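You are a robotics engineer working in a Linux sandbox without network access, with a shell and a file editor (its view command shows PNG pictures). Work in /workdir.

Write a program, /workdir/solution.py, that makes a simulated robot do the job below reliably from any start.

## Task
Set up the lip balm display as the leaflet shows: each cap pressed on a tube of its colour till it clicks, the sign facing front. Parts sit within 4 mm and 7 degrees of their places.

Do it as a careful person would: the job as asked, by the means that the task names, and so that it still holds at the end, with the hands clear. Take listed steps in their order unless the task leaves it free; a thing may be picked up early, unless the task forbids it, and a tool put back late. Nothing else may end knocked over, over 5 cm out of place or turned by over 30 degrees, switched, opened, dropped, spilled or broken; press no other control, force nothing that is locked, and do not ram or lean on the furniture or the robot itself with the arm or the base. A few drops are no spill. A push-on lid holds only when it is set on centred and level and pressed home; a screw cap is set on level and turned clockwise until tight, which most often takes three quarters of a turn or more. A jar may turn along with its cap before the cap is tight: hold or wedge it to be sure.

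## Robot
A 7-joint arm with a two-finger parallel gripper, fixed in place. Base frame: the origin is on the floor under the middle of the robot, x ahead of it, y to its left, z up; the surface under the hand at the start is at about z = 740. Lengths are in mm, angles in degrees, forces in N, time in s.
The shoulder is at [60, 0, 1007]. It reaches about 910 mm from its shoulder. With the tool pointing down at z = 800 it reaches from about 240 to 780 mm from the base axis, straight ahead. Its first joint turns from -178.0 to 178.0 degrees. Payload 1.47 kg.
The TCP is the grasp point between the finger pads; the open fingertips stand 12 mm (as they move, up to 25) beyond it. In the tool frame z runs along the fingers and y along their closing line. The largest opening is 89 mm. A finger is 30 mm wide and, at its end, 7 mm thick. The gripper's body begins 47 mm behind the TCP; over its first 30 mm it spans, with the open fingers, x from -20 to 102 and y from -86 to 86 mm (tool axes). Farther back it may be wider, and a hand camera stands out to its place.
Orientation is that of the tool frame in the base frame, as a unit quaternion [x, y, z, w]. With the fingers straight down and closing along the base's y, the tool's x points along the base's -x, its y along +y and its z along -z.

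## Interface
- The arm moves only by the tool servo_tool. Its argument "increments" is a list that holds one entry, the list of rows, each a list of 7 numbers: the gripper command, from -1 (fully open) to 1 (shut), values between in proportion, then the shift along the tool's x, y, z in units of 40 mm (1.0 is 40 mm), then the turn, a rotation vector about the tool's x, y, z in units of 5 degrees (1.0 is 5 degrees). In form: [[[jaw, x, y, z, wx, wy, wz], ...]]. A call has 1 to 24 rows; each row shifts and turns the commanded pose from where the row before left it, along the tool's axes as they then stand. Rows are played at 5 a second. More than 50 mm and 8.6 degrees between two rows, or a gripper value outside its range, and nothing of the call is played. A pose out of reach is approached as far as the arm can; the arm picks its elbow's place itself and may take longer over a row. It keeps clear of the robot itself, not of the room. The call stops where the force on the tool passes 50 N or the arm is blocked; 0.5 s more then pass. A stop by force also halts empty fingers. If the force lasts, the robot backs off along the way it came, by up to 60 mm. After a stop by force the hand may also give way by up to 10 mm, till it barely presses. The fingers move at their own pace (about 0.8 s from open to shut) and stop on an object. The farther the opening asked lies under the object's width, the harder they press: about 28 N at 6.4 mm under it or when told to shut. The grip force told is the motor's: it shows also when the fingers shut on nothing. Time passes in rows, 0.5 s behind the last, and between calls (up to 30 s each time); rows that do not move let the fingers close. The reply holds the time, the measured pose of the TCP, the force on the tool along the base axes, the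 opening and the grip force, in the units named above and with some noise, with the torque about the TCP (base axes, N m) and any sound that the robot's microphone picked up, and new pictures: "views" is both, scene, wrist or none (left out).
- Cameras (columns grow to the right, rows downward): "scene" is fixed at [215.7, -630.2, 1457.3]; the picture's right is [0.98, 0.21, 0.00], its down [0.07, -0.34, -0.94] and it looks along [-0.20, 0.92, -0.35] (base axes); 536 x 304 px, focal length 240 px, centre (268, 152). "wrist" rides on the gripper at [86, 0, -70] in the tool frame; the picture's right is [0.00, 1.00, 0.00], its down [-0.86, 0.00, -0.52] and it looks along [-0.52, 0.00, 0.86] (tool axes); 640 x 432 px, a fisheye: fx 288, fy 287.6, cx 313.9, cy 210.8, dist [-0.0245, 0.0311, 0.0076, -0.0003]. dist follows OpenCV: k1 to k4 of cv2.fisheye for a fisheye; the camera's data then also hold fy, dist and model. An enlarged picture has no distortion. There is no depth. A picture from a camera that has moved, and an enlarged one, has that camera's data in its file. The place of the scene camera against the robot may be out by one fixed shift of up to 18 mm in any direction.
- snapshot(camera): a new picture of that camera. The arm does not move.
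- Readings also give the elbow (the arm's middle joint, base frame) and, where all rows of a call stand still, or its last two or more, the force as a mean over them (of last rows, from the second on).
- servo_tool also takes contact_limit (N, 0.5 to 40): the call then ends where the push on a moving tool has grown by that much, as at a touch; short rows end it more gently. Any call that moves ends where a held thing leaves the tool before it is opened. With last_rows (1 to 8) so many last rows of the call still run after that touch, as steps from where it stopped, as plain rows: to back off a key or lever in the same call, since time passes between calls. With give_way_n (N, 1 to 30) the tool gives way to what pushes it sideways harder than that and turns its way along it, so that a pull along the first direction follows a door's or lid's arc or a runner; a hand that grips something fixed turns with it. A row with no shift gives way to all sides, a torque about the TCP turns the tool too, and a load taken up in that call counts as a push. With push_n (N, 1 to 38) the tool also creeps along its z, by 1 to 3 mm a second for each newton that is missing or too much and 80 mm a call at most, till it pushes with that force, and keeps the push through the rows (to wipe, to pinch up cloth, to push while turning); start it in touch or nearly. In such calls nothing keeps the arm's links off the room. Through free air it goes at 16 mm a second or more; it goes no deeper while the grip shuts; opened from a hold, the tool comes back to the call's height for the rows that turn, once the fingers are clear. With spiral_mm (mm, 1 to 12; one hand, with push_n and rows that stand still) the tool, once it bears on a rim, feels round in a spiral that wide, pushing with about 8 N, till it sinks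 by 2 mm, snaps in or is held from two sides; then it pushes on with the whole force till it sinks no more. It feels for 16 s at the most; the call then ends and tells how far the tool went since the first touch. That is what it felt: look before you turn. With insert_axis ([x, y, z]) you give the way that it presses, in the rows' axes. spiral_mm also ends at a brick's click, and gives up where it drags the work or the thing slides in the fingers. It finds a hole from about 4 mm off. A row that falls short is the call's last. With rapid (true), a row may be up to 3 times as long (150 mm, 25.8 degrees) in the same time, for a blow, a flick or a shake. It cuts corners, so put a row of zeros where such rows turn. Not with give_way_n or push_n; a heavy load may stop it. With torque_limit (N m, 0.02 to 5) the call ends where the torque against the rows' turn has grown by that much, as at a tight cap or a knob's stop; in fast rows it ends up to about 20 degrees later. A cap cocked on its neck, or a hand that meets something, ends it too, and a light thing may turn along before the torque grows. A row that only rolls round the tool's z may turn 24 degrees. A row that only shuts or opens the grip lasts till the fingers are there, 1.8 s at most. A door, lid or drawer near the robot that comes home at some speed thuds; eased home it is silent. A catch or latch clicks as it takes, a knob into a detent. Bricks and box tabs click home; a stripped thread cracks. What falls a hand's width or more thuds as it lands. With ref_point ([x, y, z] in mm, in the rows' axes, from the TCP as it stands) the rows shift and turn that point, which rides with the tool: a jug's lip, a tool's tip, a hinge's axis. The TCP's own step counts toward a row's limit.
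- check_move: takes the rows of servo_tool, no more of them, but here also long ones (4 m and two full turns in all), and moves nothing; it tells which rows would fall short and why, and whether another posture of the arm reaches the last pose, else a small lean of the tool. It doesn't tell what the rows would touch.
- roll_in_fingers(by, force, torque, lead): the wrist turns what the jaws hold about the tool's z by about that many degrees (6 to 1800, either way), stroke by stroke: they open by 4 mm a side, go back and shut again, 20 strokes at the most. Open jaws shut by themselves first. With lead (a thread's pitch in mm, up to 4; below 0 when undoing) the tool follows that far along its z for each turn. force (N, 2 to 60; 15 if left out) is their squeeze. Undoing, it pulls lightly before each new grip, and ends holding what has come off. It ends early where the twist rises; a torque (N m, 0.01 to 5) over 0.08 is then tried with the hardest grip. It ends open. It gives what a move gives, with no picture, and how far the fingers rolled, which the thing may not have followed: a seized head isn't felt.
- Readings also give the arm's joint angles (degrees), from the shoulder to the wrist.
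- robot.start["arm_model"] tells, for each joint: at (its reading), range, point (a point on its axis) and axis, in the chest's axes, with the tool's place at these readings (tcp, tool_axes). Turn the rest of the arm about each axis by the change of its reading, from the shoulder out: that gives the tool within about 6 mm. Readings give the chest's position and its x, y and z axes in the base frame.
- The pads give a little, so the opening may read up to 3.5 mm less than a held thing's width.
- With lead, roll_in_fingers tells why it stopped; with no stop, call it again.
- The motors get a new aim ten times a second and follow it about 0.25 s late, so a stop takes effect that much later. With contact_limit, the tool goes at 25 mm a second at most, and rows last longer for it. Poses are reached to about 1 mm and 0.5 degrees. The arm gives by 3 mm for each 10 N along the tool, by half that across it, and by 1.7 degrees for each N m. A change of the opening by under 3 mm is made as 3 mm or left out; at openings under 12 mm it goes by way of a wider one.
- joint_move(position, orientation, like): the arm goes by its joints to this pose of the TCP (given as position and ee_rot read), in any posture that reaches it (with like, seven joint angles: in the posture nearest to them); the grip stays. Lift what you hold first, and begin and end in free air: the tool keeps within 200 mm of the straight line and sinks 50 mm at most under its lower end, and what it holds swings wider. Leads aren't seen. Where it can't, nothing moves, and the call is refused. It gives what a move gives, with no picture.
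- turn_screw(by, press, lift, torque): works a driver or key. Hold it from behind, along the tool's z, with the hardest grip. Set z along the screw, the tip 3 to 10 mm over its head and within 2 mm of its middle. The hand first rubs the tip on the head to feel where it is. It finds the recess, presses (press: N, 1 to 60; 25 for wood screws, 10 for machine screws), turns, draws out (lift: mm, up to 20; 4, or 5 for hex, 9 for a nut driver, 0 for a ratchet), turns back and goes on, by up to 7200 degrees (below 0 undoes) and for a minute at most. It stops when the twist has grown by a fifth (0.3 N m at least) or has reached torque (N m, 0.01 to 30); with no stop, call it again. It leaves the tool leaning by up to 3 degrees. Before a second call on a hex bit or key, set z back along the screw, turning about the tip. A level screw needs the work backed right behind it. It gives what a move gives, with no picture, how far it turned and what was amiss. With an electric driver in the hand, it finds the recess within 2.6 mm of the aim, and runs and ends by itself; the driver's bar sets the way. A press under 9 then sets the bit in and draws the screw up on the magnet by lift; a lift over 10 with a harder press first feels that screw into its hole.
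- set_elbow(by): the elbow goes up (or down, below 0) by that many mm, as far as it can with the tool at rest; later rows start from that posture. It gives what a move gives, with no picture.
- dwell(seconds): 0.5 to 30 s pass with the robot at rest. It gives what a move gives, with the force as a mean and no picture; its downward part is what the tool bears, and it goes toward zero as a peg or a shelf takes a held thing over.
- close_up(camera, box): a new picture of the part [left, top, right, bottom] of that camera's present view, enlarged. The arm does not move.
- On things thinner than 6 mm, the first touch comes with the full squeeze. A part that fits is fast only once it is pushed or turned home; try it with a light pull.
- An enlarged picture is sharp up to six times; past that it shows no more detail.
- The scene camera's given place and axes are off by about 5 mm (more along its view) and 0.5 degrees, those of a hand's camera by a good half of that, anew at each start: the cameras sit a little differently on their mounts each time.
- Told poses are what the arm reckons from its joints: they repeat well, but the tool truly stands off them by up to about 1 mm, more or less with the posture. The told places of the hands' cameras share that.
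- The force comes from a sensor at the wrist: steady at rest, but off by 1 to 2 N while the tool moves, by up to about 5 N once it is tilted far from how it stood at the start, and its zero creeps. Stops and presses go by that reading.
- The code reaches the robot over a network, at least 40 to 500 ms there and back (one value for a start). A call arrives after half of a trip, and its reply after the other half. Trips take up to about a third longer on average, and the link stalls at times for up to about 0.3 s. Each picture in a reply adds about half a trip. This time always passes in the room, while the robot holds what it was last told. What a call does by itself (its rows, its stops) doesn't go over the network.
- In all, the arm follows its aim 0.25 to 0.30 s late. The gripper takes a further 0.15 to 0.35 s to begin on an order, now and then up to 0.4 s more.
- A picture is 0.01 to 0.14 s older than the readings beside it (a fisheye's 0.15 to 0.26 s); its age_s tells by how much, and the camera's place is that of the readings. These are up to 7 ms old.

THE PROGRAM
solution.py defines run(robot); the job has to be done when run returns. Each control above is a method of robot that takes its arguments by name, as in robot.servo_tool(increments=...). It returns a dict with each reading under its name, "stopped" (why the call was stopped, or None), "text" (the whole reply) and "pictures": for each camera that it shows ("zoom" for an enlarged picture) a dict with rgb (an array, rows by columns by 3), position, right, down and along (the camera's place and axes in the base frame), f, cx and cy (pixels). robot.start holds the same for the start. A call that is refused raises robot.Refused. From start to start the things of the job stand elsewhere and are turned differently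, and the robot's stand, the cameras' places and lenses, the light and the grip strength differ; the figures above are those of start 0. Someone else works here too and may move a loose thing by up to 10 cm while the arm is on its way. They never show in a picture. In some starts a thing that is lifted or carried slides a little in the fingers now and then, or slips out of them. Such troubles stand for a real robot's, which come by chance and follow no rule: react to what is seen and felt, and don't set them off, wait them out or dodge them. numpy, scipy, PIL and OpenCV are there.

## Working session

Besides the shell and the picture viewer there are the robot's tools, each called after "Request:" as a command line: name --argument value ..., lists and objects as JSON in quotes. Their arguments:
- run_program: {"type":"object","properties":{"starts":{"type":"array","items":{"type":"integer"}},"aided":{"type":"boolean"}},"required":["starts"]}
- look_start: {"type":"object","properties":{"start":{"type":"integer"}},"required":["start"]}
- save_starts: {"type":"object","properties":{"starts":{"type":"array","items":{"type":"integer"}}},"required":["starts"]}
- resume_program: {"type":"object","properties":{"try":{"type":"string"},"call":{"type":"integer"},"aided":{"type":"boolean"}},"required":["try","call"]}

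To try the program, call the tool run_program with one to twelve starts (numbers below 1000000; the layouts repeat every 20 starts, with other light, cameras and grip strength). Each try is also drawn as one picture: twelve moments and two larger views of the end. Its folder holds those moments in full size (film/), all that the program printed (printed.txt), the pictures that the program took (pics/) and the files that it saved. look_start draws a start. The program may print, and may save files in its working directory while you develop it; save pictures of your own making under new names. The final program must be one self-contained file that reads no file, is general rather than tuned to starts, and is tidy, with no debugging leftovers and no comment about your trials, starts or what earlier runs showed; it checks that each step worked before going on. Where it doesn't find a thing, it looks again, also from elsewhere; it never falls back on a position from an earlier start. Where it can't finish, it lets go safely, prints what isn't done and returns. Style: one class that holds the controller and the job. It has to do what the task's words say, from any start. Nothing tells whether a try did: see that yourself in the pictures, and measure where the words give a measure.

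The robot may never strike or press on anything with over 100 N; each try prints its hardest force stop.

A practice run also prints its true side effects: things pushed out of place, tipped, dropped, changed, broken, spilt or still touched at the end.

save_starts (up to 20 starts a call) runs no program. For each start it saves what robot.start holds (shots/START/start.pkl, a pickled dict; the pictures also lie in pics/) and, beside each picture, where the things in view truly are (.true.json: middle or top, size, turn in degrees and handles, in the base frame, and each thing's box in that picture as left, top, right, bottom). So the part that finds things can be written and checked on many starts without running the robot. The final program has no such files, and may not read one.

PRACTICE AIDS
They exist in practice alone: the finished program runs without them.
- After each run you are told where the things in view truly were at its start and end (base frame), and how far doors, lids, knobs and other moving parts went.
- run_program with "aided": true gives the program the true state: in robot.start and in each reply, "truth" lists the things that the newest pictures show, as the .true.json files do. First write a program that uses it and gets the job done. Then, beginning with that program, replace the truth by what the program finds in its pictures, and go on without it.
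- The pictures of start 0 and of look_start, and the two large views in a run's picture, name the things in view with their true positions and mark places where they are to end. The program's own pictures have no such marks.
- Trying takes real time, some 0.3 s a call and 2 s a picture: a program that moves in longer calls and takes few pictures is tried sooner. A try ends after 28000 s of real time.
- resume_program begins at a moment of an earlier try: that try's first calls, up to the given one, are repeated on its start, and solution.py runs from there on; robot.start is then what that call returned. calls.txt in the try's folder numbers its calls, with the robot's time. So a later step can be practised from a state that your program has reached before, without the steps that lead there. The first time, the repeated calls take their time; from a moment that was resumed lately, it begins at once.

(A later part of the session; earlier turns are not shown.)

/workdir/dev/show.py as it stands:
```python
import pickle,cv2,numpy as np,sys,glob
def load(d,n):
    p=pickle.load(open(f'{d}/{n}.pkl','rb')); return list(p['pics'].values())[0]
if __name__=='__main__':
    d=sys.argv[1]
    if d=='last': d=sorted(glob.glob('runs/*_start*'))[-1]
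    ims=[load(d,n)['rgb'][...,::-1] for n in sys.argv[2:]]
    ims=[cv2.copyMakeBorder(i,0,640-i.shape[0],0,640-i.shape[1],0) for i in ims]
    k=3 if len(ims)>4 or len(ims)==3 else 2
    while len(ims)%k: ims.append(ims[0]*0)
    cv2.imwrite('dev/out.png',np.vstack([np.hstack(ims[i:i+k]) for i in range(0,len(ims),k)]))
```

Request:
run_program --starts '[0]' --aided true

```text
start 0: the program ran to its end; ended at 30 s after 22 calls; force stops 0; side effects: none; picture: runs/005_start0/film.png
truly, at the start (base frame, mm): display stand middle [365.0, 326.0, 766.0], turned -143.0 degrees; mint lip balm middle [205.0, 370.0, 776.0], turned -90.0 degrees; rose lip balm middle [140.0, 349.0, 776.0], turned -65.0 degrees; honey lip balm middle [190.0, 436.0, 776.0], turned -40.0 degrees; mint lip balm middle [180.0, 326.0, 776.0], turned -15.0 degrees; rose lip balm middle [230.0, 413.0, 776.0], turned 10.0 degrees; honey lip balm middle [165.0, 392.0, 776.0], turned 35.0 degrees; sign post middle [543.0, 265.0, 806.0], turned -42.0 degrees; sign post middle [588.0, 225.0, 806.0], turned -132.0 degrees; display sign middle [590.0, 272.0, 781.0], turned -42.0 degrees; balm cap middle [385.0, 122.0, 757.0], turned 131.0 degrees; balm cap middle [490.0, 154.0, 757.0], turned 131.0 degrees; balm cap middle [452.0, 121.0, 757.0], turned 131.0 degrees; balm cap middle [460.0, 188.0, 757.0], turned 131.0 degrees; balm cap middle [420.0, 170.0, 757.0], turned -45.0 degrees; balm cap middle [400.0, 91.0, 757.0], turned 29.0 degrees
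truly, at the end (base frame, mm): display stand middle [365.0, 326.0, 766.0], turned -143.0 degrees; sign post middle [543.0, 265.0, 806.0], turned -42.0 degrees; sign post middle [588.0, 225.0, 806.0], turned -132.0 degrees; display sign middle [590.0, 272.0, 781.0], turned -42.0 degrees; balm cap middle [385.0, 122.0, 757.0], turned 131.0 degrees; balm cap middle [490.0, 154.0, 757.0], turned 131.0 degrees; balm cap middle [452.0, 121.0, 757.0], turned 131.0 degrees; balm cap middle [460.0, 188.0, 757.0], turned 131.0 degrees; balm cap middle [420.0, 170.0, 757.0], turned -45.0 degrees; balm cap middle [400.0, 91.0, 757.0], turned 29.0 degrees; sign holder middle [576.0, 257.0, 749.0], turned -42.0 degrees; cap board middle [437.0, 138.0, 746.0], turned -49.0 degrees; gift soap middle [686.0, 71.0, 776.0], turned -41.0 degrees; gift soap middle [629.0, 14.0, 776.0], turned -46.0 degrees; gift soap middle [742.0, 127.0, 776.0], turned -51.0 degrees; leaflet middle [566.0, 605.0, 873.0], turned -49.0 degrees
go [394.9 348.5 935.6] -> [395.2 348.9 935.6] rot err [ 0.37  0.23 -0.1 ] [41.3, 31.0, 3.7, 79.2, 2.6, 100.6, -172.0] [-0.3, 0.8, -0.3] 2.1
go [203.7 413.4 905.6] -> [202.7 412.3 905.2] rot err [-0.44 -0.39  0.15] [57.0, 23.6, 13.8, 96.5, -0.1, 91.7, -169.0] [-0.1, 0.6, 0.3] 5.3
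go [161.  339.4 901.6] -> [161.5 339.7 901.7] rot err [ 0.04  0.23 -0.13] [58.4, -25.4, 16.5, 154.9, 7.3, 39.8, -171.1] [-0.2, -0.3, 0.2] 8.6
go [ 300  300 1000] -> [300.  299.6 999.2] rot err [ 0.12 -0.44  0.02] [44.1, -17.4, 6.3, 129.2, 2.3, 68.5, -160.7] [-0.1, 0.2, 0.2] 11.2
go [465.2 162.5 875.6] -> [465.4 162.9 876.8] rot err [ 0.03 -0.01 -0.02] [149.9, -74.2, -86.7, 94.3, -60.0, 120.1, -152.1] [-0.3, 0.7, -0.2] 15.3
go [400.8 106.5 871.6] -> [400.8 107.6 871.8] rot err [-0.31  0.3  -0.06] [100.8, -92.9, -70.6, 149.0, -80.0, 93.5, -150.7] [-0.1, -0.3, 0.3] 18.6
go [ 450  200 1050] -> [ 450.3  198.6 1049.6] rot err [ 0.19 -0.18 -0.01] [134.8, -66.8, -60.4, 106.3, -57.4, 109.0, -147.0] [0.0, -0.3, -0.2] 21.3
go [595.  277.8 975.6] -> [546.7 252.1 999.8] rot err [ 0.51 10.26 -2.83] [175.6, -62.1, -91.3, 56.4, -62.3, 124.7, -169.0] [-0.1, 0.0, 0.0] 23.1
go [512.2 185.8 944.7] -> [512.  185.1 944.7] rot err [0.24 0.32 0.08] [121.7, -78.4, -70.9, 123.0, -74.8, 84.8, -160.0] [-0.1, -0.1, 0.3] 26.4
go [495.7 250.  951.7] -> [496.2 250.8 951.7] rot err [-0.35 -0.24 -0.08] [137.3, -62.8, -76.3, 114.4, -69.3, 87.9, -104.7] [0.4, 0.0, 0.1] 29.4
```

```bash
cd /workdir; python3 dev/show.py last stand tubes tubes2 caps caps2 posts posts2 posts3 stand_w
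```

```text
(no output)
```

View /workdir/dev/out.png

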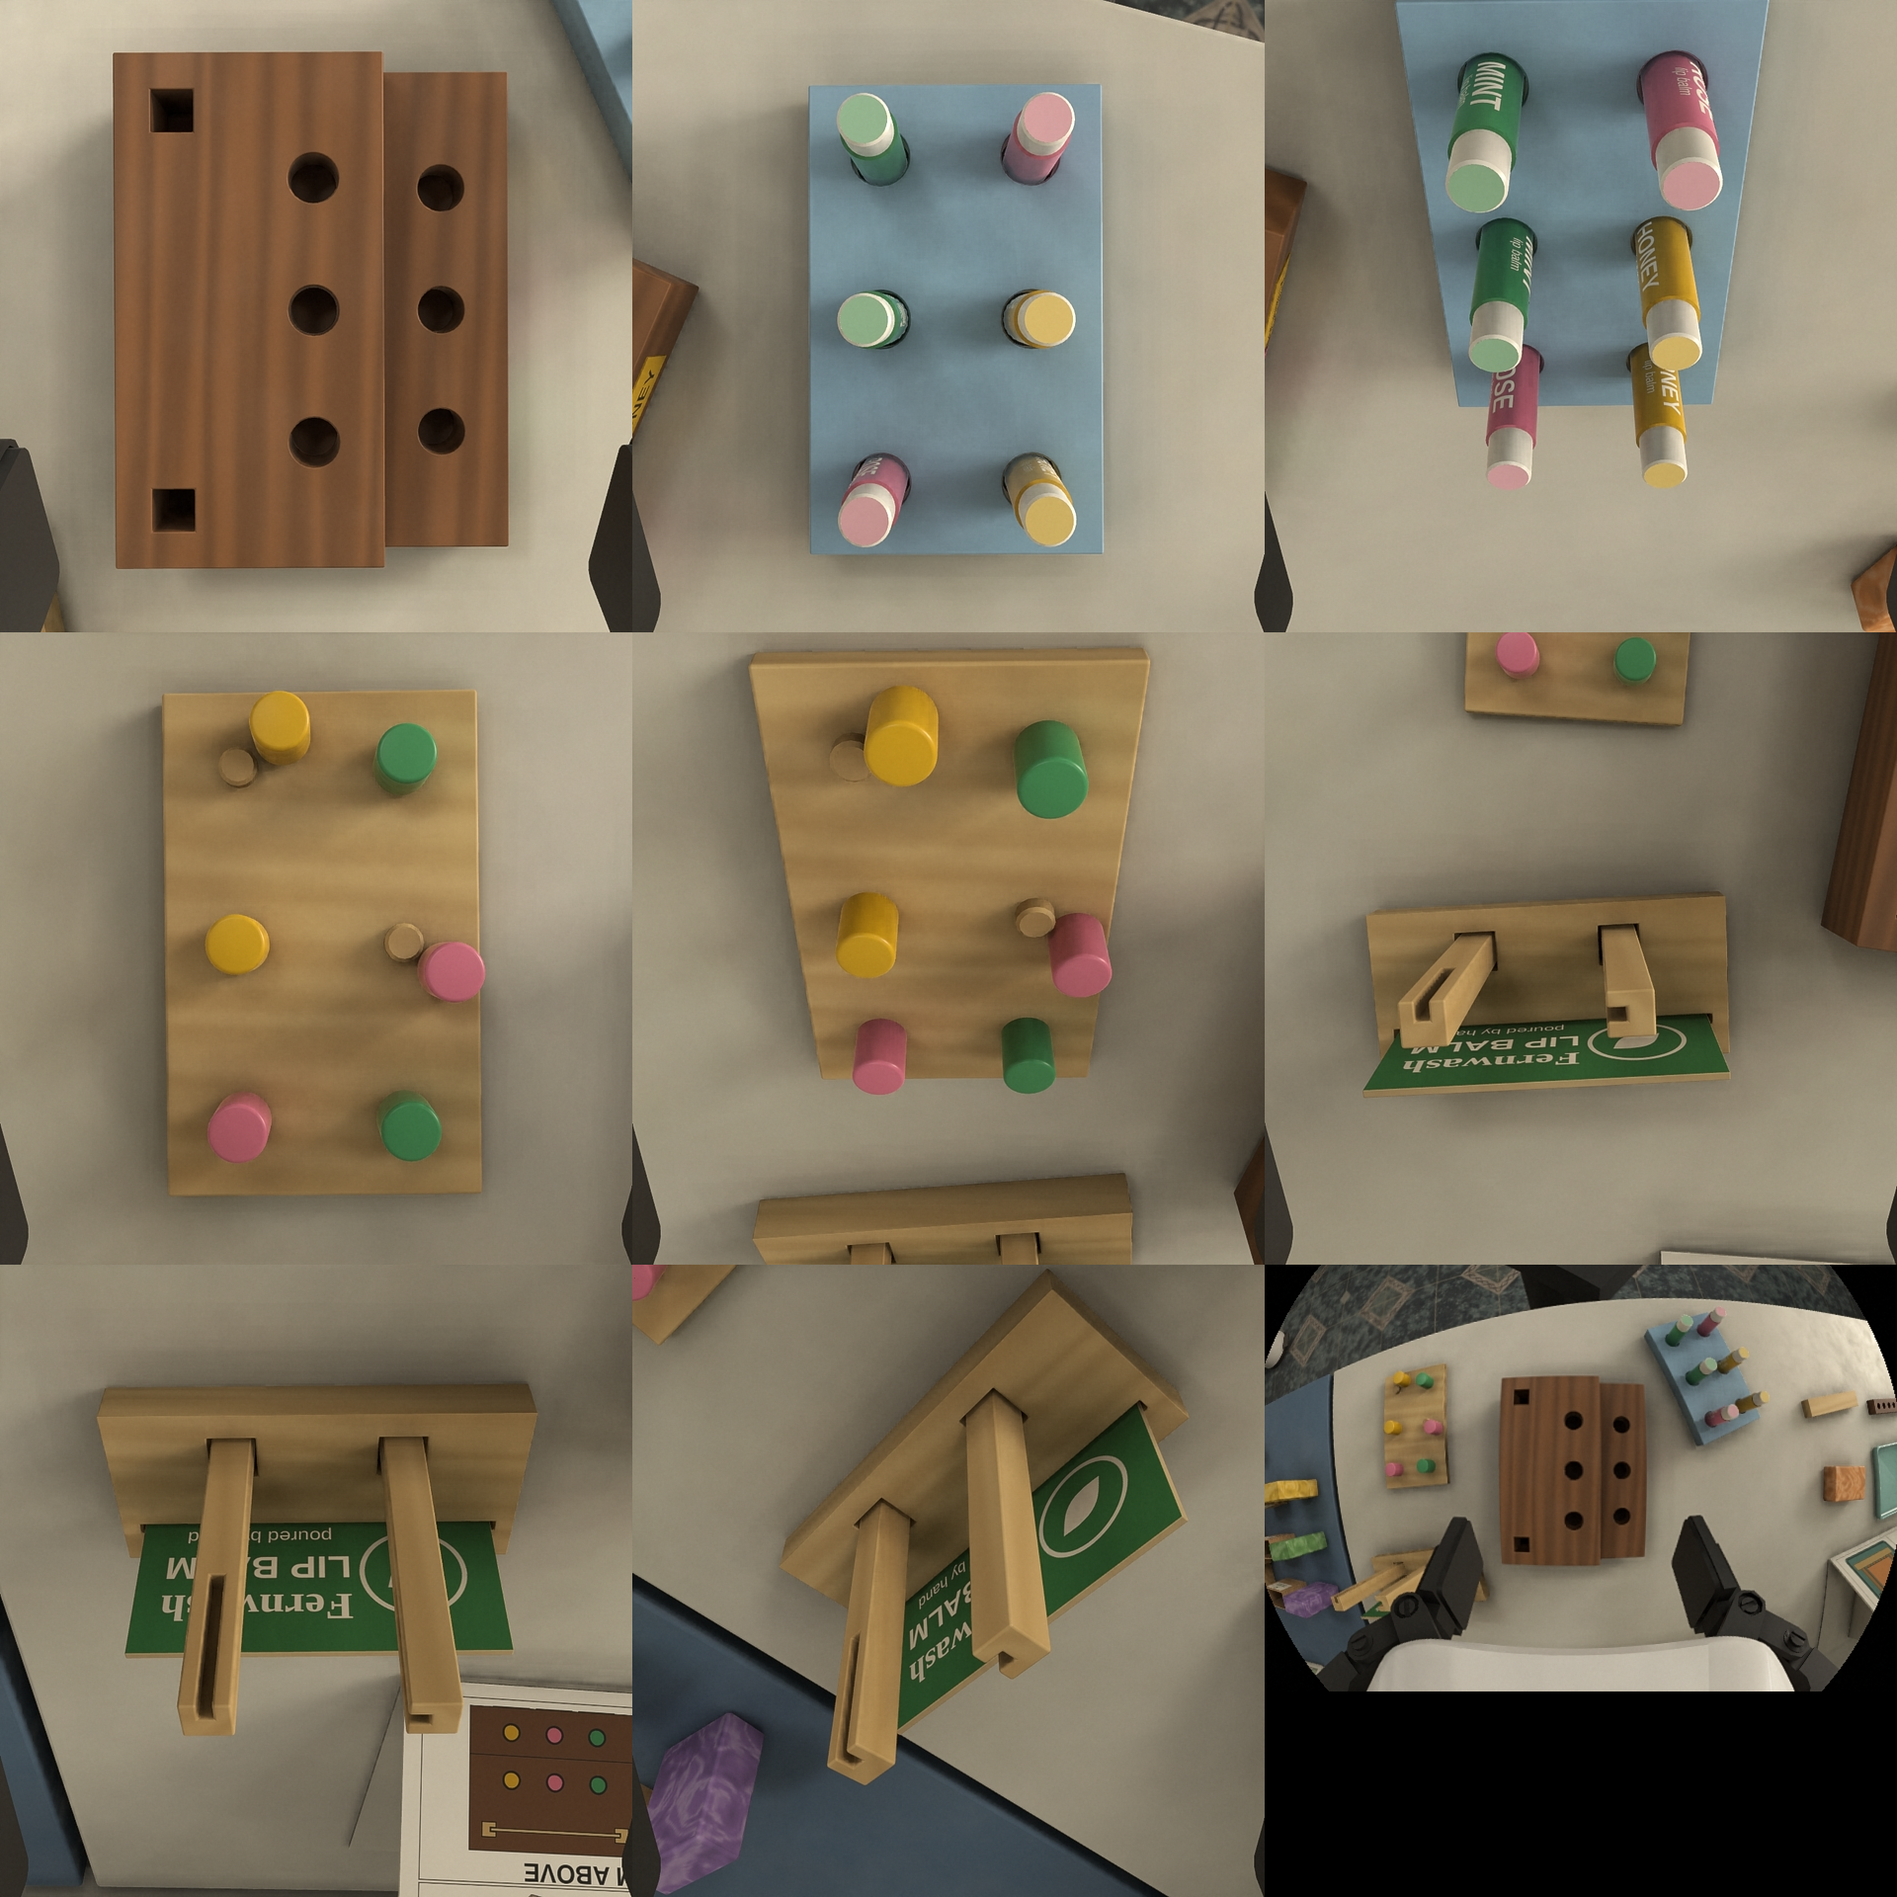

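```bash
cd /workdir; cat > dev/geo.py <<'E'
import pickle,numpy as np,sys
sys.path.insert(0,'dev')
from show import load
def ray(p,u,v):
    d=(u-p['cx'])/p['f']*p['right']+(v-p['cy'])/p['f']*p['down']+p['along']; return d
def hit(p,u,v,z):
    d=ray(p,u,v); return p['position']+d*(z-p['position'][2])/d[2]
if __name__=='__main__':
    d='runs/005_start0'
    p=load(d,'stand'); print({k:v for k,v in p.items() if k!='rgb'})
    a=np.radians(-143); M=np.array([[np.cos(a),np.sin(a)],[-np.sin(a),np.cos(a)]])
    def L(u,v,z): return (M@(hit(p,u,v,z)[:2]-[365,326])).round(1)
    for n,u,v in [('c',114.5,54),('c',387.5,52),('c',388.5,573.5),('c',117.5,575.5),('sq',151.5,90),('sq',196,133.5),('sq',154,495),('sq',197.5,538),('h',317,179.5),('h',317.5,313.5),('h',318,447),('hl',291.5,313.5),('hr',343.5,313.5)]:
        print(n,L(u,v,792))
    for z in (768,770,772):
        print(z,[L(u,v,z) for u,v in [(513,73),(514.5,552),(446,190),(446.5,313),(447,436),(423,313),(470,313)]])
    T=pickle.load(open(d+'/posts3.pkl','rb'))['truth']
    for t in (T if isinstance(T,list) else T['things']): print(t)
E
python3 dev/geo.py
```

```text
{'position': array([ 365. ,  326.1, 1040.2]), 'right': array([-0.5965,  0.8025,  0.002 ]), 'down': array([0.8025, 0.5965, 0.0023]), 'along': array([ 6.0e-04,  2.9e-03, -1.0e+00]), 'f': 749.6, 'cx': 319.5, 'cy': 319.3, 'age_s': 0.224}
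c [87.5 66.6]
c [ 87.7 -23.6]
c [-85.  -22.9]
c [-85.   66.9]
sq [75.6 54.5]
sq [61.1 39.9]
sq [-58.4  54.6]
sq [-72.8  40.3]
h [45.7 -0. ]
h [1.3 0.1]
h [-42.9   0.2]
hl [1.4 8.7]
hr [ 1.3 -8.5]
768 [array([ 88.3, -71.4]), array([-85.7, -70.9]), array([ 46. , -46.8]), array([  1.3, -46.8]), array([-43.4, -46.7]), array([  1.4, -38.2]), array([  1.3, -55.3])]
770 [array([ 87.6, -70.9]), array([-85.1, -70.4]), array([ 45.6, -46.5]), array([  1.3, -46.4]), array([-43.1, -46.3]), array([  1.4, -37.9]), array([  1.3, -54.9])]
772 [array([ 87. , -70.4]), array([-84.5, -69.9]), array([ 45.3, -46.2]), array([  1.3, -46.1]), array([-42.7, -46. ]), array([  1.4, -37.7]), array([  1.2, -54.5])]
{'name': 'display stand', 'centre': [365.0, 326.0, 766.0], 'size': [176.0, 140.0, 52.0], 'yaw': -143.0, 'tilt': 0, 'foot_top_z': [740.0, 792.0]}
{'name': 'mint lip balm', 'centre': [205.0, 370.0, 776.0], 'size': [15.0, 15.0, 62.0], 'yaw': -90.0, 'tilt': 0, 'foot_top_z': [745.0, 807.0]}
{'name': 'rose lip balm', 'centre': [140.0, 349.0, 776.0], 'size': [15.0, 15.0, 62.0], 'yaw': -65.0, 'tilt': 0, 'foot_top_z': [745.0, 807.0]}
{'name': 'honey lip balm', 'centre': [190.0, 436.0, 776.0], 'size': [15.0, 15.0, 62.0], 'yaw': -40.0, 'tilt': 0, 'foot_top_z': [745.0, 807.0]}
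{'name': 'mint lip balm', 'centre': [180.0, 326.0, 776.0], 'size': [15.0, 15.0, 62.0], 'yaw': -15.0, 'tilt': 0, 'foot_top_z': [745.0, 807.0]}
{'name': 'rose lip balm', 'centre': [230.0, 413.0, 776.0], 'size': [15.0, 15.0, 62.0], 'yaw': 10.0, 'tilt': 0, 'foot_top_z': [745.0, 807.0]}
{'name': 'honey lip balm', 'centre': [165.0, 392.0, 776.0], 'size': [15.0, 15.0, 62.0], 'yaw': 35.0, 'tilt': 0, 'foot_top_z': [745.0, 807.0]}
{'name': 'sign post', 'centre': [543.0, 265.0, 806.0], 'size': [14.0, 14.0, 125.0], 'yaw': -42.0, 'tilt': 0, 'foot_top_z': [744.0, 869.0]}
{'name': 'sign post', 'centre': [588.0, 225.0, 806.0], 'size': [14.0, 14.0, 125.0], 'yaw': -132.0, 'tilt': 0, 'foot_top_z': [744.0, 869.0]}
{'name': 'display sign', 'centre': [590.0, 272.0, 781.0], 'size': [132.0, 3.0, 70.0], 'yaw': -42.0, 'tilt': 4, 'foot_top_z': [746.0, 816.0]}
{'name': 'balm cap', 'centre': [385.0, 122.0, 757.0], 'size': [17.0, 17.0, 18.0], 'yaw': 131.0, 'tilt': 0, 'foot_top_z': [748.0, 766.0]}
{'name': 'balm cap', 'centre': [490.0, 154.0, 757.0], 'size': [17.0, 17.0, 18.0], 'yaw': 131.0, 'tilt': 0, 'foot_top_z': [748.0, 766.0]}
{'name': 'balm cap', 'centre': [452.0, 121.0, 757.0], 'size': [17.0, 17.0, 18.0], 'yaw': 131.0, 'tilt': 0, 'foot_top_z': [748.0, 766.0]}
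{'name': 'balm cap', 'centre': [460.0, 188.0, 757.0], 'size': [17.0, 17.0, 18.0], 'yaw': 131.0, 'tilt': 0, 'foot_top_z': [748.0, 766.0]}
{'name': 'balm cap', 'centre': [420.0, 170.0, 757.0], 'size': [17.0, 17.0, 18.0], 'yaw': -45.0, 'tilt': 0, 'foot_top_z': [748.0, 766.0]}
{'name': 'balm cap', 'centre': [400.0, 91.0, 757.0], 'size': [17.0, 17.0, 18.0], 'yaw': 29.0, 'tilt': 0, 'foot_top_z': [748.0, 766.0]}
```

```bash
cd /workdir; cat > dev/base_explore.py <<'E'
import numpy as np, cv2, pickle
from scipy.spatial.transform import Rotation as Rot
def wrap(a): return (a+180)%360-180
def down(phi, pitch=0.0):
    "phi: heading of +x_tool (camera side); pitch>0: camera side up"
    return (Rot.from_euler('z',phi,degrees=True)*Rot.from_euler('x',180,degrees=True)*Rot.from_euler('y',pitch,degrees=True)).as_matrix()
def az(p): return np.degrees(np.arctan2(p[1],p[0]-60))
class X:
    def __init__(s,robot):
        s.r=robot; s.jaw=-1.0; s.n=0; s.upd(robot.start)
    def upd(s,o):
        s.o=o; s.p=np.array(o['position'],float); s.R=Rot.from_quat(o['ee_rot']).as_matrix(); return o
    def phi(s,R): return np.degrees(np.arctan2(R[0,1],-R[1,1]))
    def rows(s,p,R,step=40,ang=7):
        p=np.array(p,float)
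        f0,f1=s.phi(s.R),s.phi(R)
        df=(az(p)-wrap(az(p)-f1))-(az(s.p)-wrap(az(s.p)-f0))
        t0=Rot.from_matrix(down(f0).T@s.R).as_rotvec(); t1=Rot.from_matrix(down(f1).T@R).as_rotvec()
        d=p-s.p
        n=max(1,int(np.ceil(max(np.linalg.norm(d)/step,np.hypot(df,np.degrees(np.linalg.norm(t1-t0)))/ang))))
        out=[];Rc=s.R
        for i in range(1,n+1):
            Rn=down(f0+df*i/n)@Rot.from_rotvec(t0+(t1-t0)*i/n).as_matrix()
            out.append([s.jaw,*(Rc.T@d/n/40),*(np.degrees(Rot.from_matrix(Rc.T@Rn).as_rotvec())/5)])
            Rc=Rn
        return [[float(v) for v in r] for r in out]
    def go(s,p,R=None,step=40,quiet=False,**k):
        R=s.R if R is None else R
        rows=s.rows(p,R,step)
        for i in range(0,len(rows),24):
            o=s.upd(s.r.servo_tool(increments=[rows[i:i+24]],**k))
            if o['stopped']: print('STOP',o['stopped']);break
        if not quiet: print('go',np.round(p,1),'err',(s.p-p).round(1),np.round(np.degrees(Rot.from_matrix(s.R.T@R).as_rotvec()),2),o['joint angles'],'F',o['wrist_force'],'w',o['gripper_width'],o['time_s'])
        return o
    def grip(s,w):
        s.jaw=float(np.clip(1-2*w/89,-1,1)); o=s.upd(s.r.servo_tool(increments=[[[s.jaw,0,0,0,0,0,0]]*3]))
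        print('grip',w,o['gripper_width'],o['grip_force'],o['wrist_force'],s.p); return o
    def save(s,o,name):
        d={c:dict(p) for c,p in o['pictures'].items()}
        pickle.dump({'pics':d,'p':s.p,'R':s.R,'truth':o.get('truth'),'o':{k:v for k,v in s.o.items() if k not in('pictures',)}},open(name+'.pkl','wb'))
    def snap(s,name,cam='wrist'):
        o=s.r.snapshot(camera=cam); s.save(o,name); return o
    def zoom(s,name,box,cam='wrist'):
        o=s.r.close_up(camera=cam,box=box); s.save(o,name); return o
    def look(s,target,phi,dist,pitch=0,**k):
        R=down(phi,pitch); ax=R@np.array([-0.5176,0,0.8556])
        c=np.array(target,float)-ax*dist
        return s.go(c-R@np.array([86,0,-70]),R,**k)
    def zoomat(s,name,half,c=(314,211)):
        return s.zoom(name,[c[0]-half,c[1]-half,c[0]+half,c[1]+half])
E
cat dev/base_explore.py > solution.py; cat >> solution.py <<'E'
def run(robot):
    x=X(robot)
    print(down(0,20).round(2))
    S=[365,326,790]
    for i,(phi,d,pt) in enumerate([(160,260,0),(110,220,-20),(50,260,0),(0,210,0),(-60,260,-20),(-90,220,10)]):
        x.look(S,phi,d,pt); x.zoomat('cal%d'%i,120)
        if i in (0,3): x.snap('calw%d'%i)
    x.go([330,200,950],down(30))
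    for i in range(4): x.go([330,200,950],down(30))
    for i in range(3): x.go([330.5,200,950],down(30))
    for i in range(3): 
        o=x.upd(robot.servo_tool(increments=[[[-1,0,0,0,0,0,0]]*2])); print(x.p,o['ee_rot'])
    print(o['text'])
    for w in (89,40,25,15,0):
        x.grip(w); x.zoomat('f%d'%w,110,(314,280))
        if w in(89,25):
            p=x.snap('s%d'%w,'scene')['pictures']['scene']; d=x.p+[0,0,90]-p['position']; u=p['cx']+p['f']*d@p['right']/(d@p['along']); v=p['cy']+p['f']*d@p['down']/(d@p['along'])
            x.zoom('sz%d'%w,[int(u-45),int(v-45),int(u+45),int(v+45)],'scene')
    x.go([330,200,950],down(-75))
    x.zoom('sz_side',[int(u-45),int(v-45),int(u+45),int(v+45)],'scene')
    x.go([280,190,900],down(-75))
    for w in (0,15,30):
        x.grip(w)
        x.go([280,190,780],down(-75))
        o=x.go([280,190,745],down(-75),step=2,contact_limit=3); print(o['text'])
        x.go([280,190,780],down(-75))
E
```

```text
(no output)
```

Request:
run_program --starts '[0]' --aided true

```text
start 0: the program ran to its end; ended at 77 s after 54 calls; force stops 0; side effects: none; picture: runs/006_start0/film.png
truly, at the start (base frame, mm): display stand middle [365.0, 326.0, 766.0], turned -143.0 degrees; mint lip balm middle [205.0, 370.0, 776.0], turned -90.0 degrees; rose lip balm middle [140.0, 349.0, 776.0], turned -65.0 degrees; honey lip balm middle [190.0, 436.0, 776.0], turned -40.0 degrees; mint lip balm middle [180.0, 326.0, 776.0], turned -15.0 degrees; rose lip balm middle [230.0, 413.0, 776.0], turned 10.0 degrees; honey lip balm middle [165.0, 392.0, 776.0], turned 35.0 degrees; sign post middle [543.0, 265.0, 806.0], turned -42.0 degrees; sign post middle [588.0, 225.0, 806.0], turned -132.0 degrees; display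 sign middle [590.0, 272.0, 781.0], turned -42.0 degrees; balm cap middle [385.0, 122.0, 757.0], turned 131.0 degrees; balm cap middle [490.0, 154.0, 757.0], turned 131.0 degrees; balm cap middle [452.0, 121.0, 757.0], turned 131.0 degrees; balm cap middle [460.0, 188.0, 757.0], turned 131.0 degrees; balm cap middle [420.0, 170.0, 757.0], turned -45.0 degrees; balm cap middle [400.0, 91.0, 757.0], turned 29.0 degrees
truly, at the end (base frame, mm): display stand middle [365.0, 326.0, 766.0], turned -143.0 degrees; mint lip balm middle [205.0, 370.0, 776.0], turned -90.0 degrees; rose lip balm middle [140.0, 349.0, 776.0], turned -65.0 degrees; honey lip balm middle [190.0, 436.0, 776.0], turned -40.0 degrees; mint lip balm middle [180.0, 326.0, 776.0], turned -15.0 degrees; rose lip balm middle [230.0, 413.0, 776.0], turned 10.0 degrees; honey lip balm middle [165.0, 392.0, 776.0], turned 35.0 degrees; sign post middle [543.0, 265.0, 806.0], turned -42.0 degrees; sign post middle [588.0, 225.0, 806.0], turned -132.0 degrees; display sign middle [590.0, 272.0, 781.0], turned -42.0 degrees; balm cap middle [385.0, 122.0, 757.0], turned 131.0 degrees; balm cap middle [490.0, 154.0, 757.0], turned 131.0 degrees; balm cap middle [452.0, 121.0, 757.0], turned 131.0 degrees; balm cap middle [460.0, 188.0, 757.0], turned 131.0 degrees; balm cap middle [420.0, 170.0, 757.0], turned -45.0 degrees; balm cap middle [400.0, 91.0, 757.0], turned 29.0 degrees
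along as the tool got
go [280 190 780] err [-0.8  0.4  0.3] [-0.02  0.16  0.11] [35.8, -10.4, 5.8, 165.4, 2.8, 24.9, 113.9] F [-0.4, -0.1, 0.4] w 0.0 62.8
grip 15 14.8 0.2 [-0.1, 0.3, 0.2] [279.6 190.6 780.5]
go [280 190 780] err [ 0.1 -0.5 -0.8] [-0.12 -0.34 -0.46] [35.3, -10.0, 6.2, 165.2, 1.8, 24.9, 115.1] F [0.0, 0.3, 0.0] w 14.8 65.9
STOP stopped in row 10: the force on the tool changed by as much as was asked; the commanded pose now lies on the row's line, as far along as the tool got
go [280 190 745] err [ 0.2  0.1 20.3] [ 0.04 -0.32  0.11] [34.9, -6.4, 6.4, 165.3, 1.2, 21.2, 115.1] F [0.1, 0.1, 0.8] w 14.8 68.7
time_s: 68.7
position: [280.2, 190.1, 765.3]
ee_rot: [0.794, -0.608, 0.002, 0.002]
wrist_force: [0.1, 0.1, 0.8]
moment: [0.0, 0.01, 0.0]
gripper_width: 14.8
grip_force: 0.0
joint angles: [34.9, -6.4, 6.4, 165.3, 1.2, 21.2, 115.1]
elbow: [72.9, 16.1, 1304.0]
joints allow a turn about the tool's z of: [60.0, -300.0]
chest position: [0.1, 0.0, 1006.9]
chest axes: [[1.0, 0.0, 0.0], [0.0, 1.0, 0.0], [0.0, 0.0, 1.0]]
stopped in row 10: the force on the tool changed by as much as was asked; the commanded pose now lies on the row's line, as far along as the tool got
go [280 190 780] err [-0.2 -0.8  0.1] [-0.11  0.23  0.11] [35.4, -10.5, 6.0, 165.5, 3.0, 24.8, 113.5] F [-0.1, 0.0, 0.0] w 14.8 69.8
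grip 30 30.0 0.1 [-0.2, 0.2, 0.0] [280.  189.4 780.1]
go [280 190 780] err [ 0.  -0.6  0.1] [-0.02  0.16  0.11] [35.3, -10.4, 6.0, 165.4, 2.9, 24.9, 113.5] F [-0.2, 0.1, 0.0] w 30.0 72.8
STOP stopped in row 10: the force on the tool changed by as much as was asked; the commanded pose now lies on the row's line, as far along as the tool got
go [280 190 745] err [ 0.3  0.1 19.9] [-0.02  0.16  0.11] [34.9, -6.3, 6.3, 165.4, 2.4, 20.8, 113.9] F [0.0, 0.4, 0.5] w 30.0 75.6
time_s: 75.6
position: [280.3, 190.1, 764.9]
ee_rot: [0.794, -0.608, -0.001, -0.001]
wrist_force: [0.0, 0.4, 0.5]
moment: [-0.04, -0.01, 0.0]
gripper_width: 30.0
grip_force: 0.1
joint angles: [34.9, -6.3, 6.3, 165.4, 2.4, 20.8, 113.9]
elbow: [73.2, 16.1, 1303.9]
joints allow a turn about the tool's z of: [60.0, -300.0]
chest position: [0.1, 0.0, 1006.9]
chest axes: [[1.0, 0.0, 0.0], [0.0, 1.0, 0.0], [0.0, 0.0, 1.0]]
stopped in row 10: the force on the tool changed by as much as was asked; the commanded pose now lies on the row's line, as far along as the tool got
go [280 190 780] err [-0.4 -0.4 -0.4] [-0.11  0.23 -0.46] [35.1, -10.4, 6.4, 165.5, 3.1, 24.6, 113.9] F [0.0, 0.4, 0.2] w 30.0 76.7
```

```bash
cd /workdir; head -48 runs/006_start0/printed.txt | cut -c1-170; python3 dev/show.py last sz89 sz25 sz_side f40 f15 f0
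```

```text
[[ 0.94  0.    0.34]
 [ 0.   -1.   -0.  ]
 [ 0.34  0.   -0.94]]
go [319.4 342.6 942.5] err [-0.1  0.7  0.2] [ 0.25  0.07 -0.15] [48.6, -6.2, 4.2, 128.0, 0.6, 57.8, -107.4] F [-0.2, 0.2, -0.2] w 88.9 1.5
go [342.2 388.6 891.6] err [ 0.2 -0.6 -1.1] [-0.02 -0.01  0.17] [53.3, 16.6, 8.2, 108.2, -18.3, 70.1, -40.3] F [-0.2, 0.0, 0.3] w 88.9 5.2
go [396.2 363.2 942.5] err [-0.   0.6  0.2] [ 0.16  0.2  -0.2 ] [45.6, 6.3, 1.7, 113.4, -0.4, 60.4, -2.3] F [-0.1, 0.0, -0.1] w 88.9 8.6
go [387.7 326.  899.7] err [0.  0.2 0.2] [ 0.11 -0.    0.34] [45.3, 3.2, -0.4, 124.8, -0.1, 52.0, 44.6] F [-0.2, 0.0, 0.3] w 88.9 11.7
go [413.9 241.3 916.6] err [-0.8 -0.5 -0.4] [ 0.03  0.18 -0.27] [34.4, -3.1, -9.1, 130.5, 23.7, 56.8, 71.7] F [0.0, 0.2, -0.1] w 88.9 15.7
go [365.  319.1 911.3] err [ 1.  -0.1  0. ] [-0.22  0.34 -0.26] [42.3, 3.7, 7.1, 121.0, -7.9, 62.7, 143.6] F [-0.4, -0.1, -0.1] w 88.9 18.5
go [330 200 950] err [ 0.5 -0.1  0.6] [0.08 0.14 0.38] [54.5, -26.2, -16.4, 143.8, -8.2, 61.9, 13.2] F [-0.1, 0.1, 0.3] w 88.9 23.6
go [330 200 950] err [-0.9 -0.2 -0.6] [0.08 0.14 0.27] [54.4, -26.3, -16.2, 144.1, -8.2, 61.7, 13.4] F [-0.2, 0.2, 0.2] w 88.9 24.7
go [330 200 950] err [0.6 0.1 0.5] [-0.03  0.11 -0.2 ] [54.3, -26.1, -16.2, 143.8, -8.1, 61.8, 13.7] F [-0.2, 0.1, 0.2] w 88.9 25.8
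go [330 200 950] err [0.6 0.1 0.5] [ 0.08  0.14 -0.2 ] [54.3, -26.1, -16.2, 143.8, -8.1, 61.8, 13.7] F [-0.2, 0.2, 0.2] w 88.9 26.9
go [330 200 950] err [-0.5 -0.1 -0.9] [-0.16 -0.28  0.13] [54.3, -26.7, -16.2, 144.5, -8.1, 61.2, 13.5] F [-0.2, 0.0, 0.3] w 88.9 28.0
go [330.5 200.  950. ] err [ 0.  -0.6  0.4] [-0.16 -0.28  0.13] [54.2, -26.5, -16.3, 144.1, -8.1, 61.4, 13.3] F [-0.1, 0.1, 0.0] w 88.9 29.1
go [330.5 200.  950. ] err [-0.2  0.6  0. ] [0.24 0.42 0.13] [54.3, -25.8, -16.1, 143.5, -8.0, 62.0, 13.5] F [-0.2, -0.1, 0.3] w 88.9 30.2
go [330.5 200.  950. ] err [ 0.  -0.4 -0.1] [-0.16 -0.28 -0.34] [54.1, -26.5, -16.1, 144.2, -8.0, 61.3, 13.8] F [-0.3, 0.0, 0.2] w 88.9 31.3
[330.3 199.6 949.8] [0.967, 0.256, 0.001, -0.001]
[330.3 199.6 949.8] [0.967, 0.256, 0.001, -0.001]
[330.3 199.6 949.8] [0.967, 0.256, 0.001, -0.001]
time_s: 35.1
position: [330.3, 199.6, 949.8]
ee_rot: [0.967, 0.256, 0.001, -0.001]
wrist_force: [-0.1, -0.1, 0.2]
mean force: [-0.28, 0.17, 0.09]
moment: [0.02, -0.01, 0.0]
gripper_width: 88.9
grip_force: 0.0
joint angles: [54.1, -26.5, -16.1, 144.2, -8.0, 61.3, 13.8]
elbow: [22.1, -78.0, 1292.0]
joints allow a turn about the tool's z of: [190.0, -240.0]
chest position: [0.1, 0.0, 1006.9]
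chest axes: [[1.0, 0.0, 0.0], [0.0, 1.0, 0.0], [0.0, 0.0, 1.0]]
grip 89 88.9 0.1 [-0.4, 0.1, 0.0] [330.3 199.6 949.8]
grip 40 39.9 0.0 [-0.4, 0.2, 0.2] [330.3 199.6 949.8]
grip 25 24.7 0.0 [-0.4, 0.2, 0.2] [330.3 199.6 949.8]
grip 15 14.8 0.2 [-0.4, 0.1, 0.3] [330.3 199.6 949.8]
grip 0 0.0 22.3 [-0.2, 0.3, 0.1] [330.3 199.6 949.8]
go [330 200 950] err [ 0.5  0.  -0.3] [-0.23 -0.11  0.11] [34.3, -25.3, 2.1, 144.2, 0.8, 60.9, 110.7] F [-0.3, 0.1, 0.0] w 0.0 53.8
go [280 190 900] err [ 0.  -0.3 -0.1] [ 0.18 -0.14  0.11] [37.5, -31.5, 3.3, 157.2, 2.1, 54.4, 114.0] F [0.0, 0.2, 0.4] w 0.0 55.6
grip 0 0.0 22.9 [0.1, 0.1, 0.4] [280.3 189.6 899.9]
go [280 190 780] err [-1.2  0.   0.1] [-0.02  0.16 -0.46] [36.0, -10.4, 5.5, 165.4, 2.7, 24.9, 114.4] F [-0.2, -0.3, 0.0] w 0.0 58.7
STOP stopped in row 11: the force on the tool changed by as much as was asked; the commanded pose now lies on the row's line, as far along as the tool got
go [280 190 745] err [ 0.7  0.8 19.3] [0.07 0.09 0.11] [35.6, -6.0, 5.7, 165.2, 2.1, 20.7, 114.3] F [-0.2, -0.1, 0.6] w 0.0 61.7
time_s: 61.7
position: [280.7, 190.8, 764.3]
ee_rot: [0.794, -0.608, -0.001, 0.0]
wrist_force: [-0.2, -0.1, 0.6]
```

View /workdir/dev/out.png

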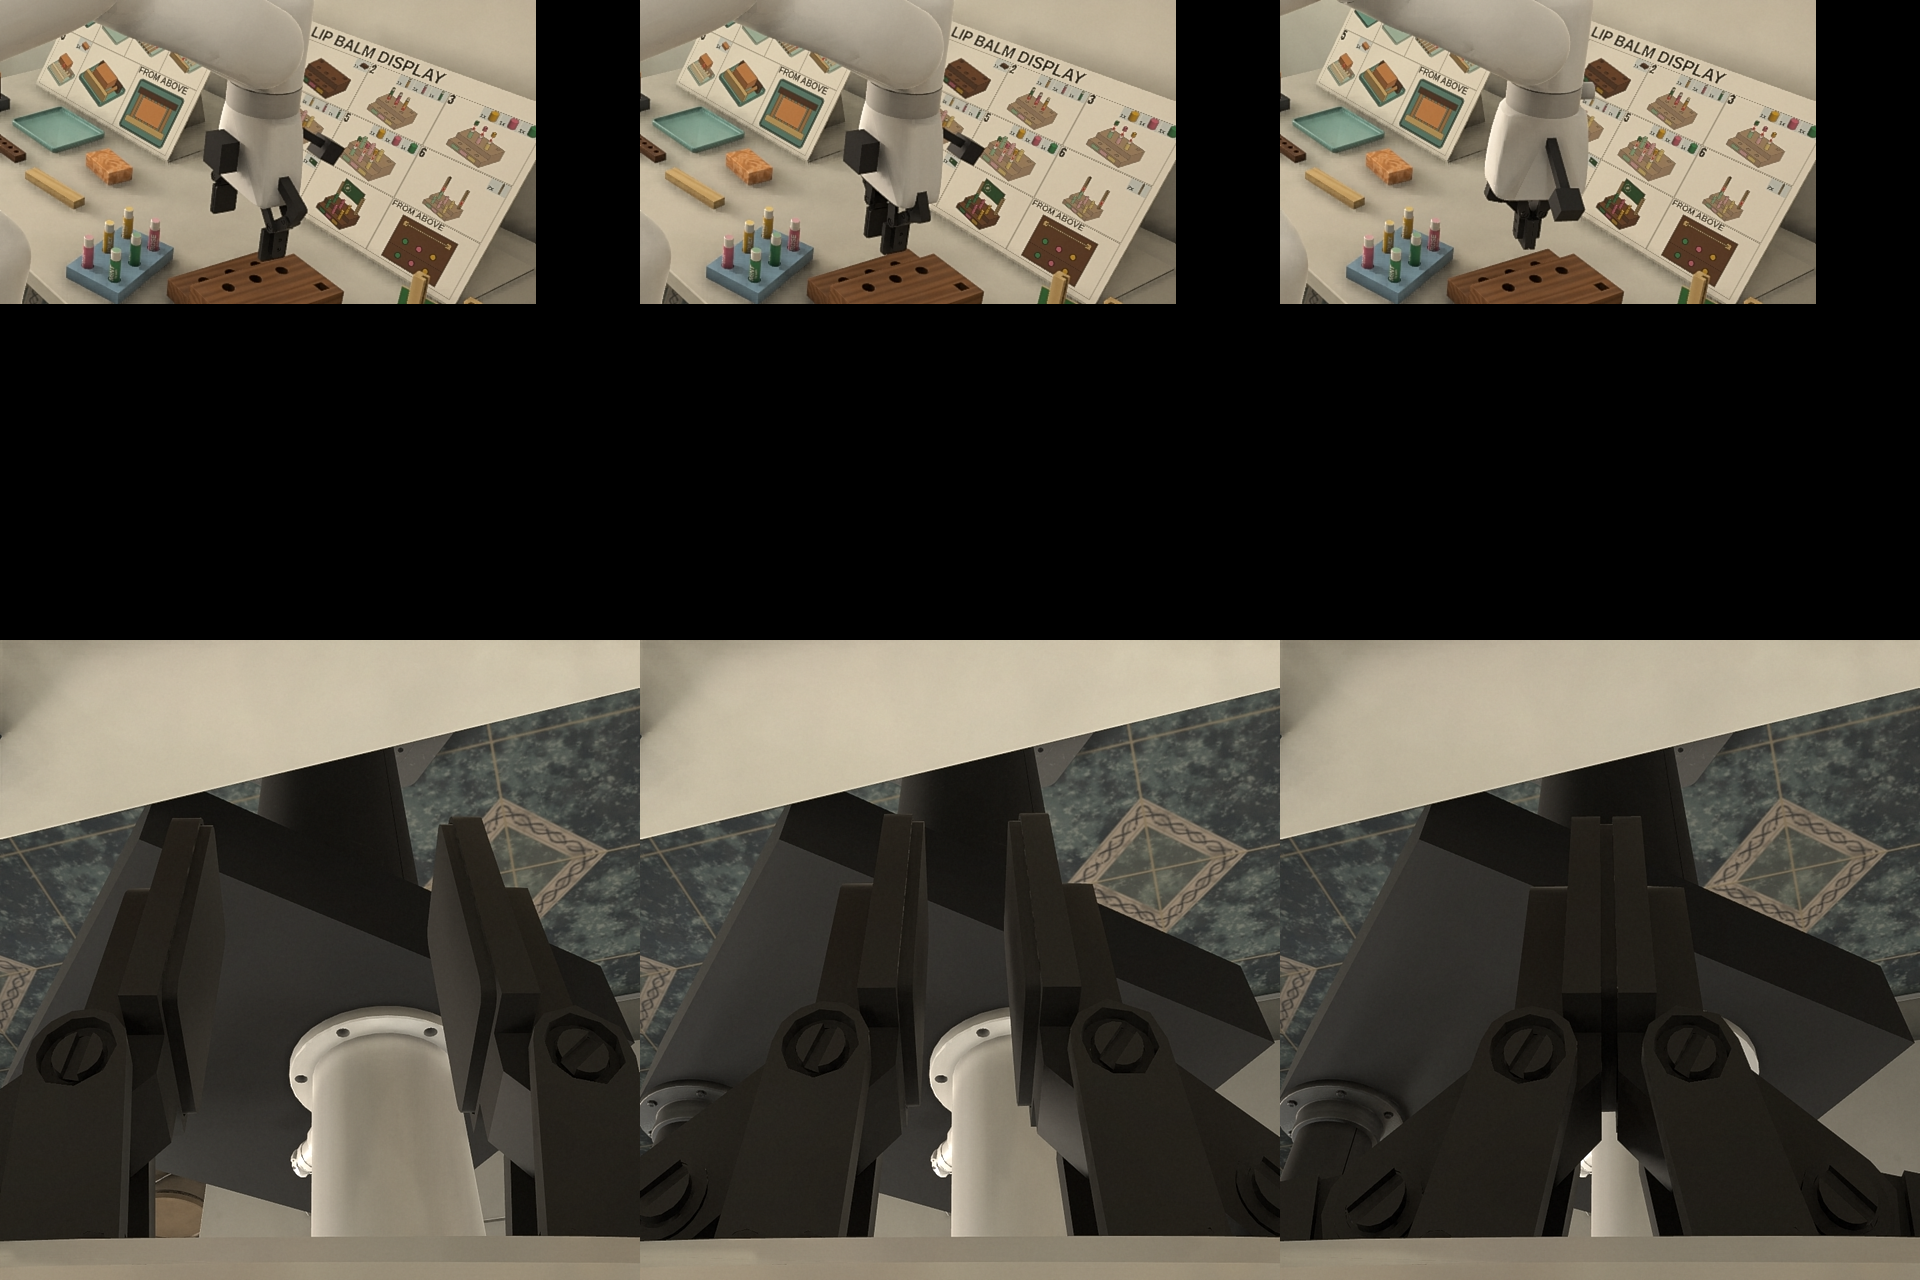

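```bash
cd /workdir; cat dev/base_explore.py > solution.py; cat >> solution.py <<'E'
def run(robot):
    x=X(robot)
    x.go([400,250,900],down(0))
    p0=x.p.copy(); R0=x.R.copy(); c=np.zeros(3)
    def step(d,n=1,z=0,**k):
        nonlocal c
        d=np.array(d,float); c=c+d
        t=down(0).T@d/40/n
        o=x.upd(robot.servo_tool(increments=[[[-1,*map(float,t),0,0,0]]*n+[[-1,0,0,0,0,0,0]]*z],**k))
        print(c.round(1),(x.p-p0-c).round(1),o['ee_rot'],o['joint angles'])
    for i in range(6): step([0.2,0,0])
    for i in range(6): step([-0.2,0,0])
    for i in range(5): step([0,0.3,0])
    print('up/down')
    for i in range(3):
        step([0,0,10]); step([0,0,-10])
    print('slow')
    for i in range(3):
        step([0,0,10]); step([0,0,-10],10,2)
    print('down')
    for i in range(6): step([0,0,-2])
    print('lim')
    for i in range(3): step([0,0,-5],3,contact_limit=4)
E
```

```text
(no output)
```

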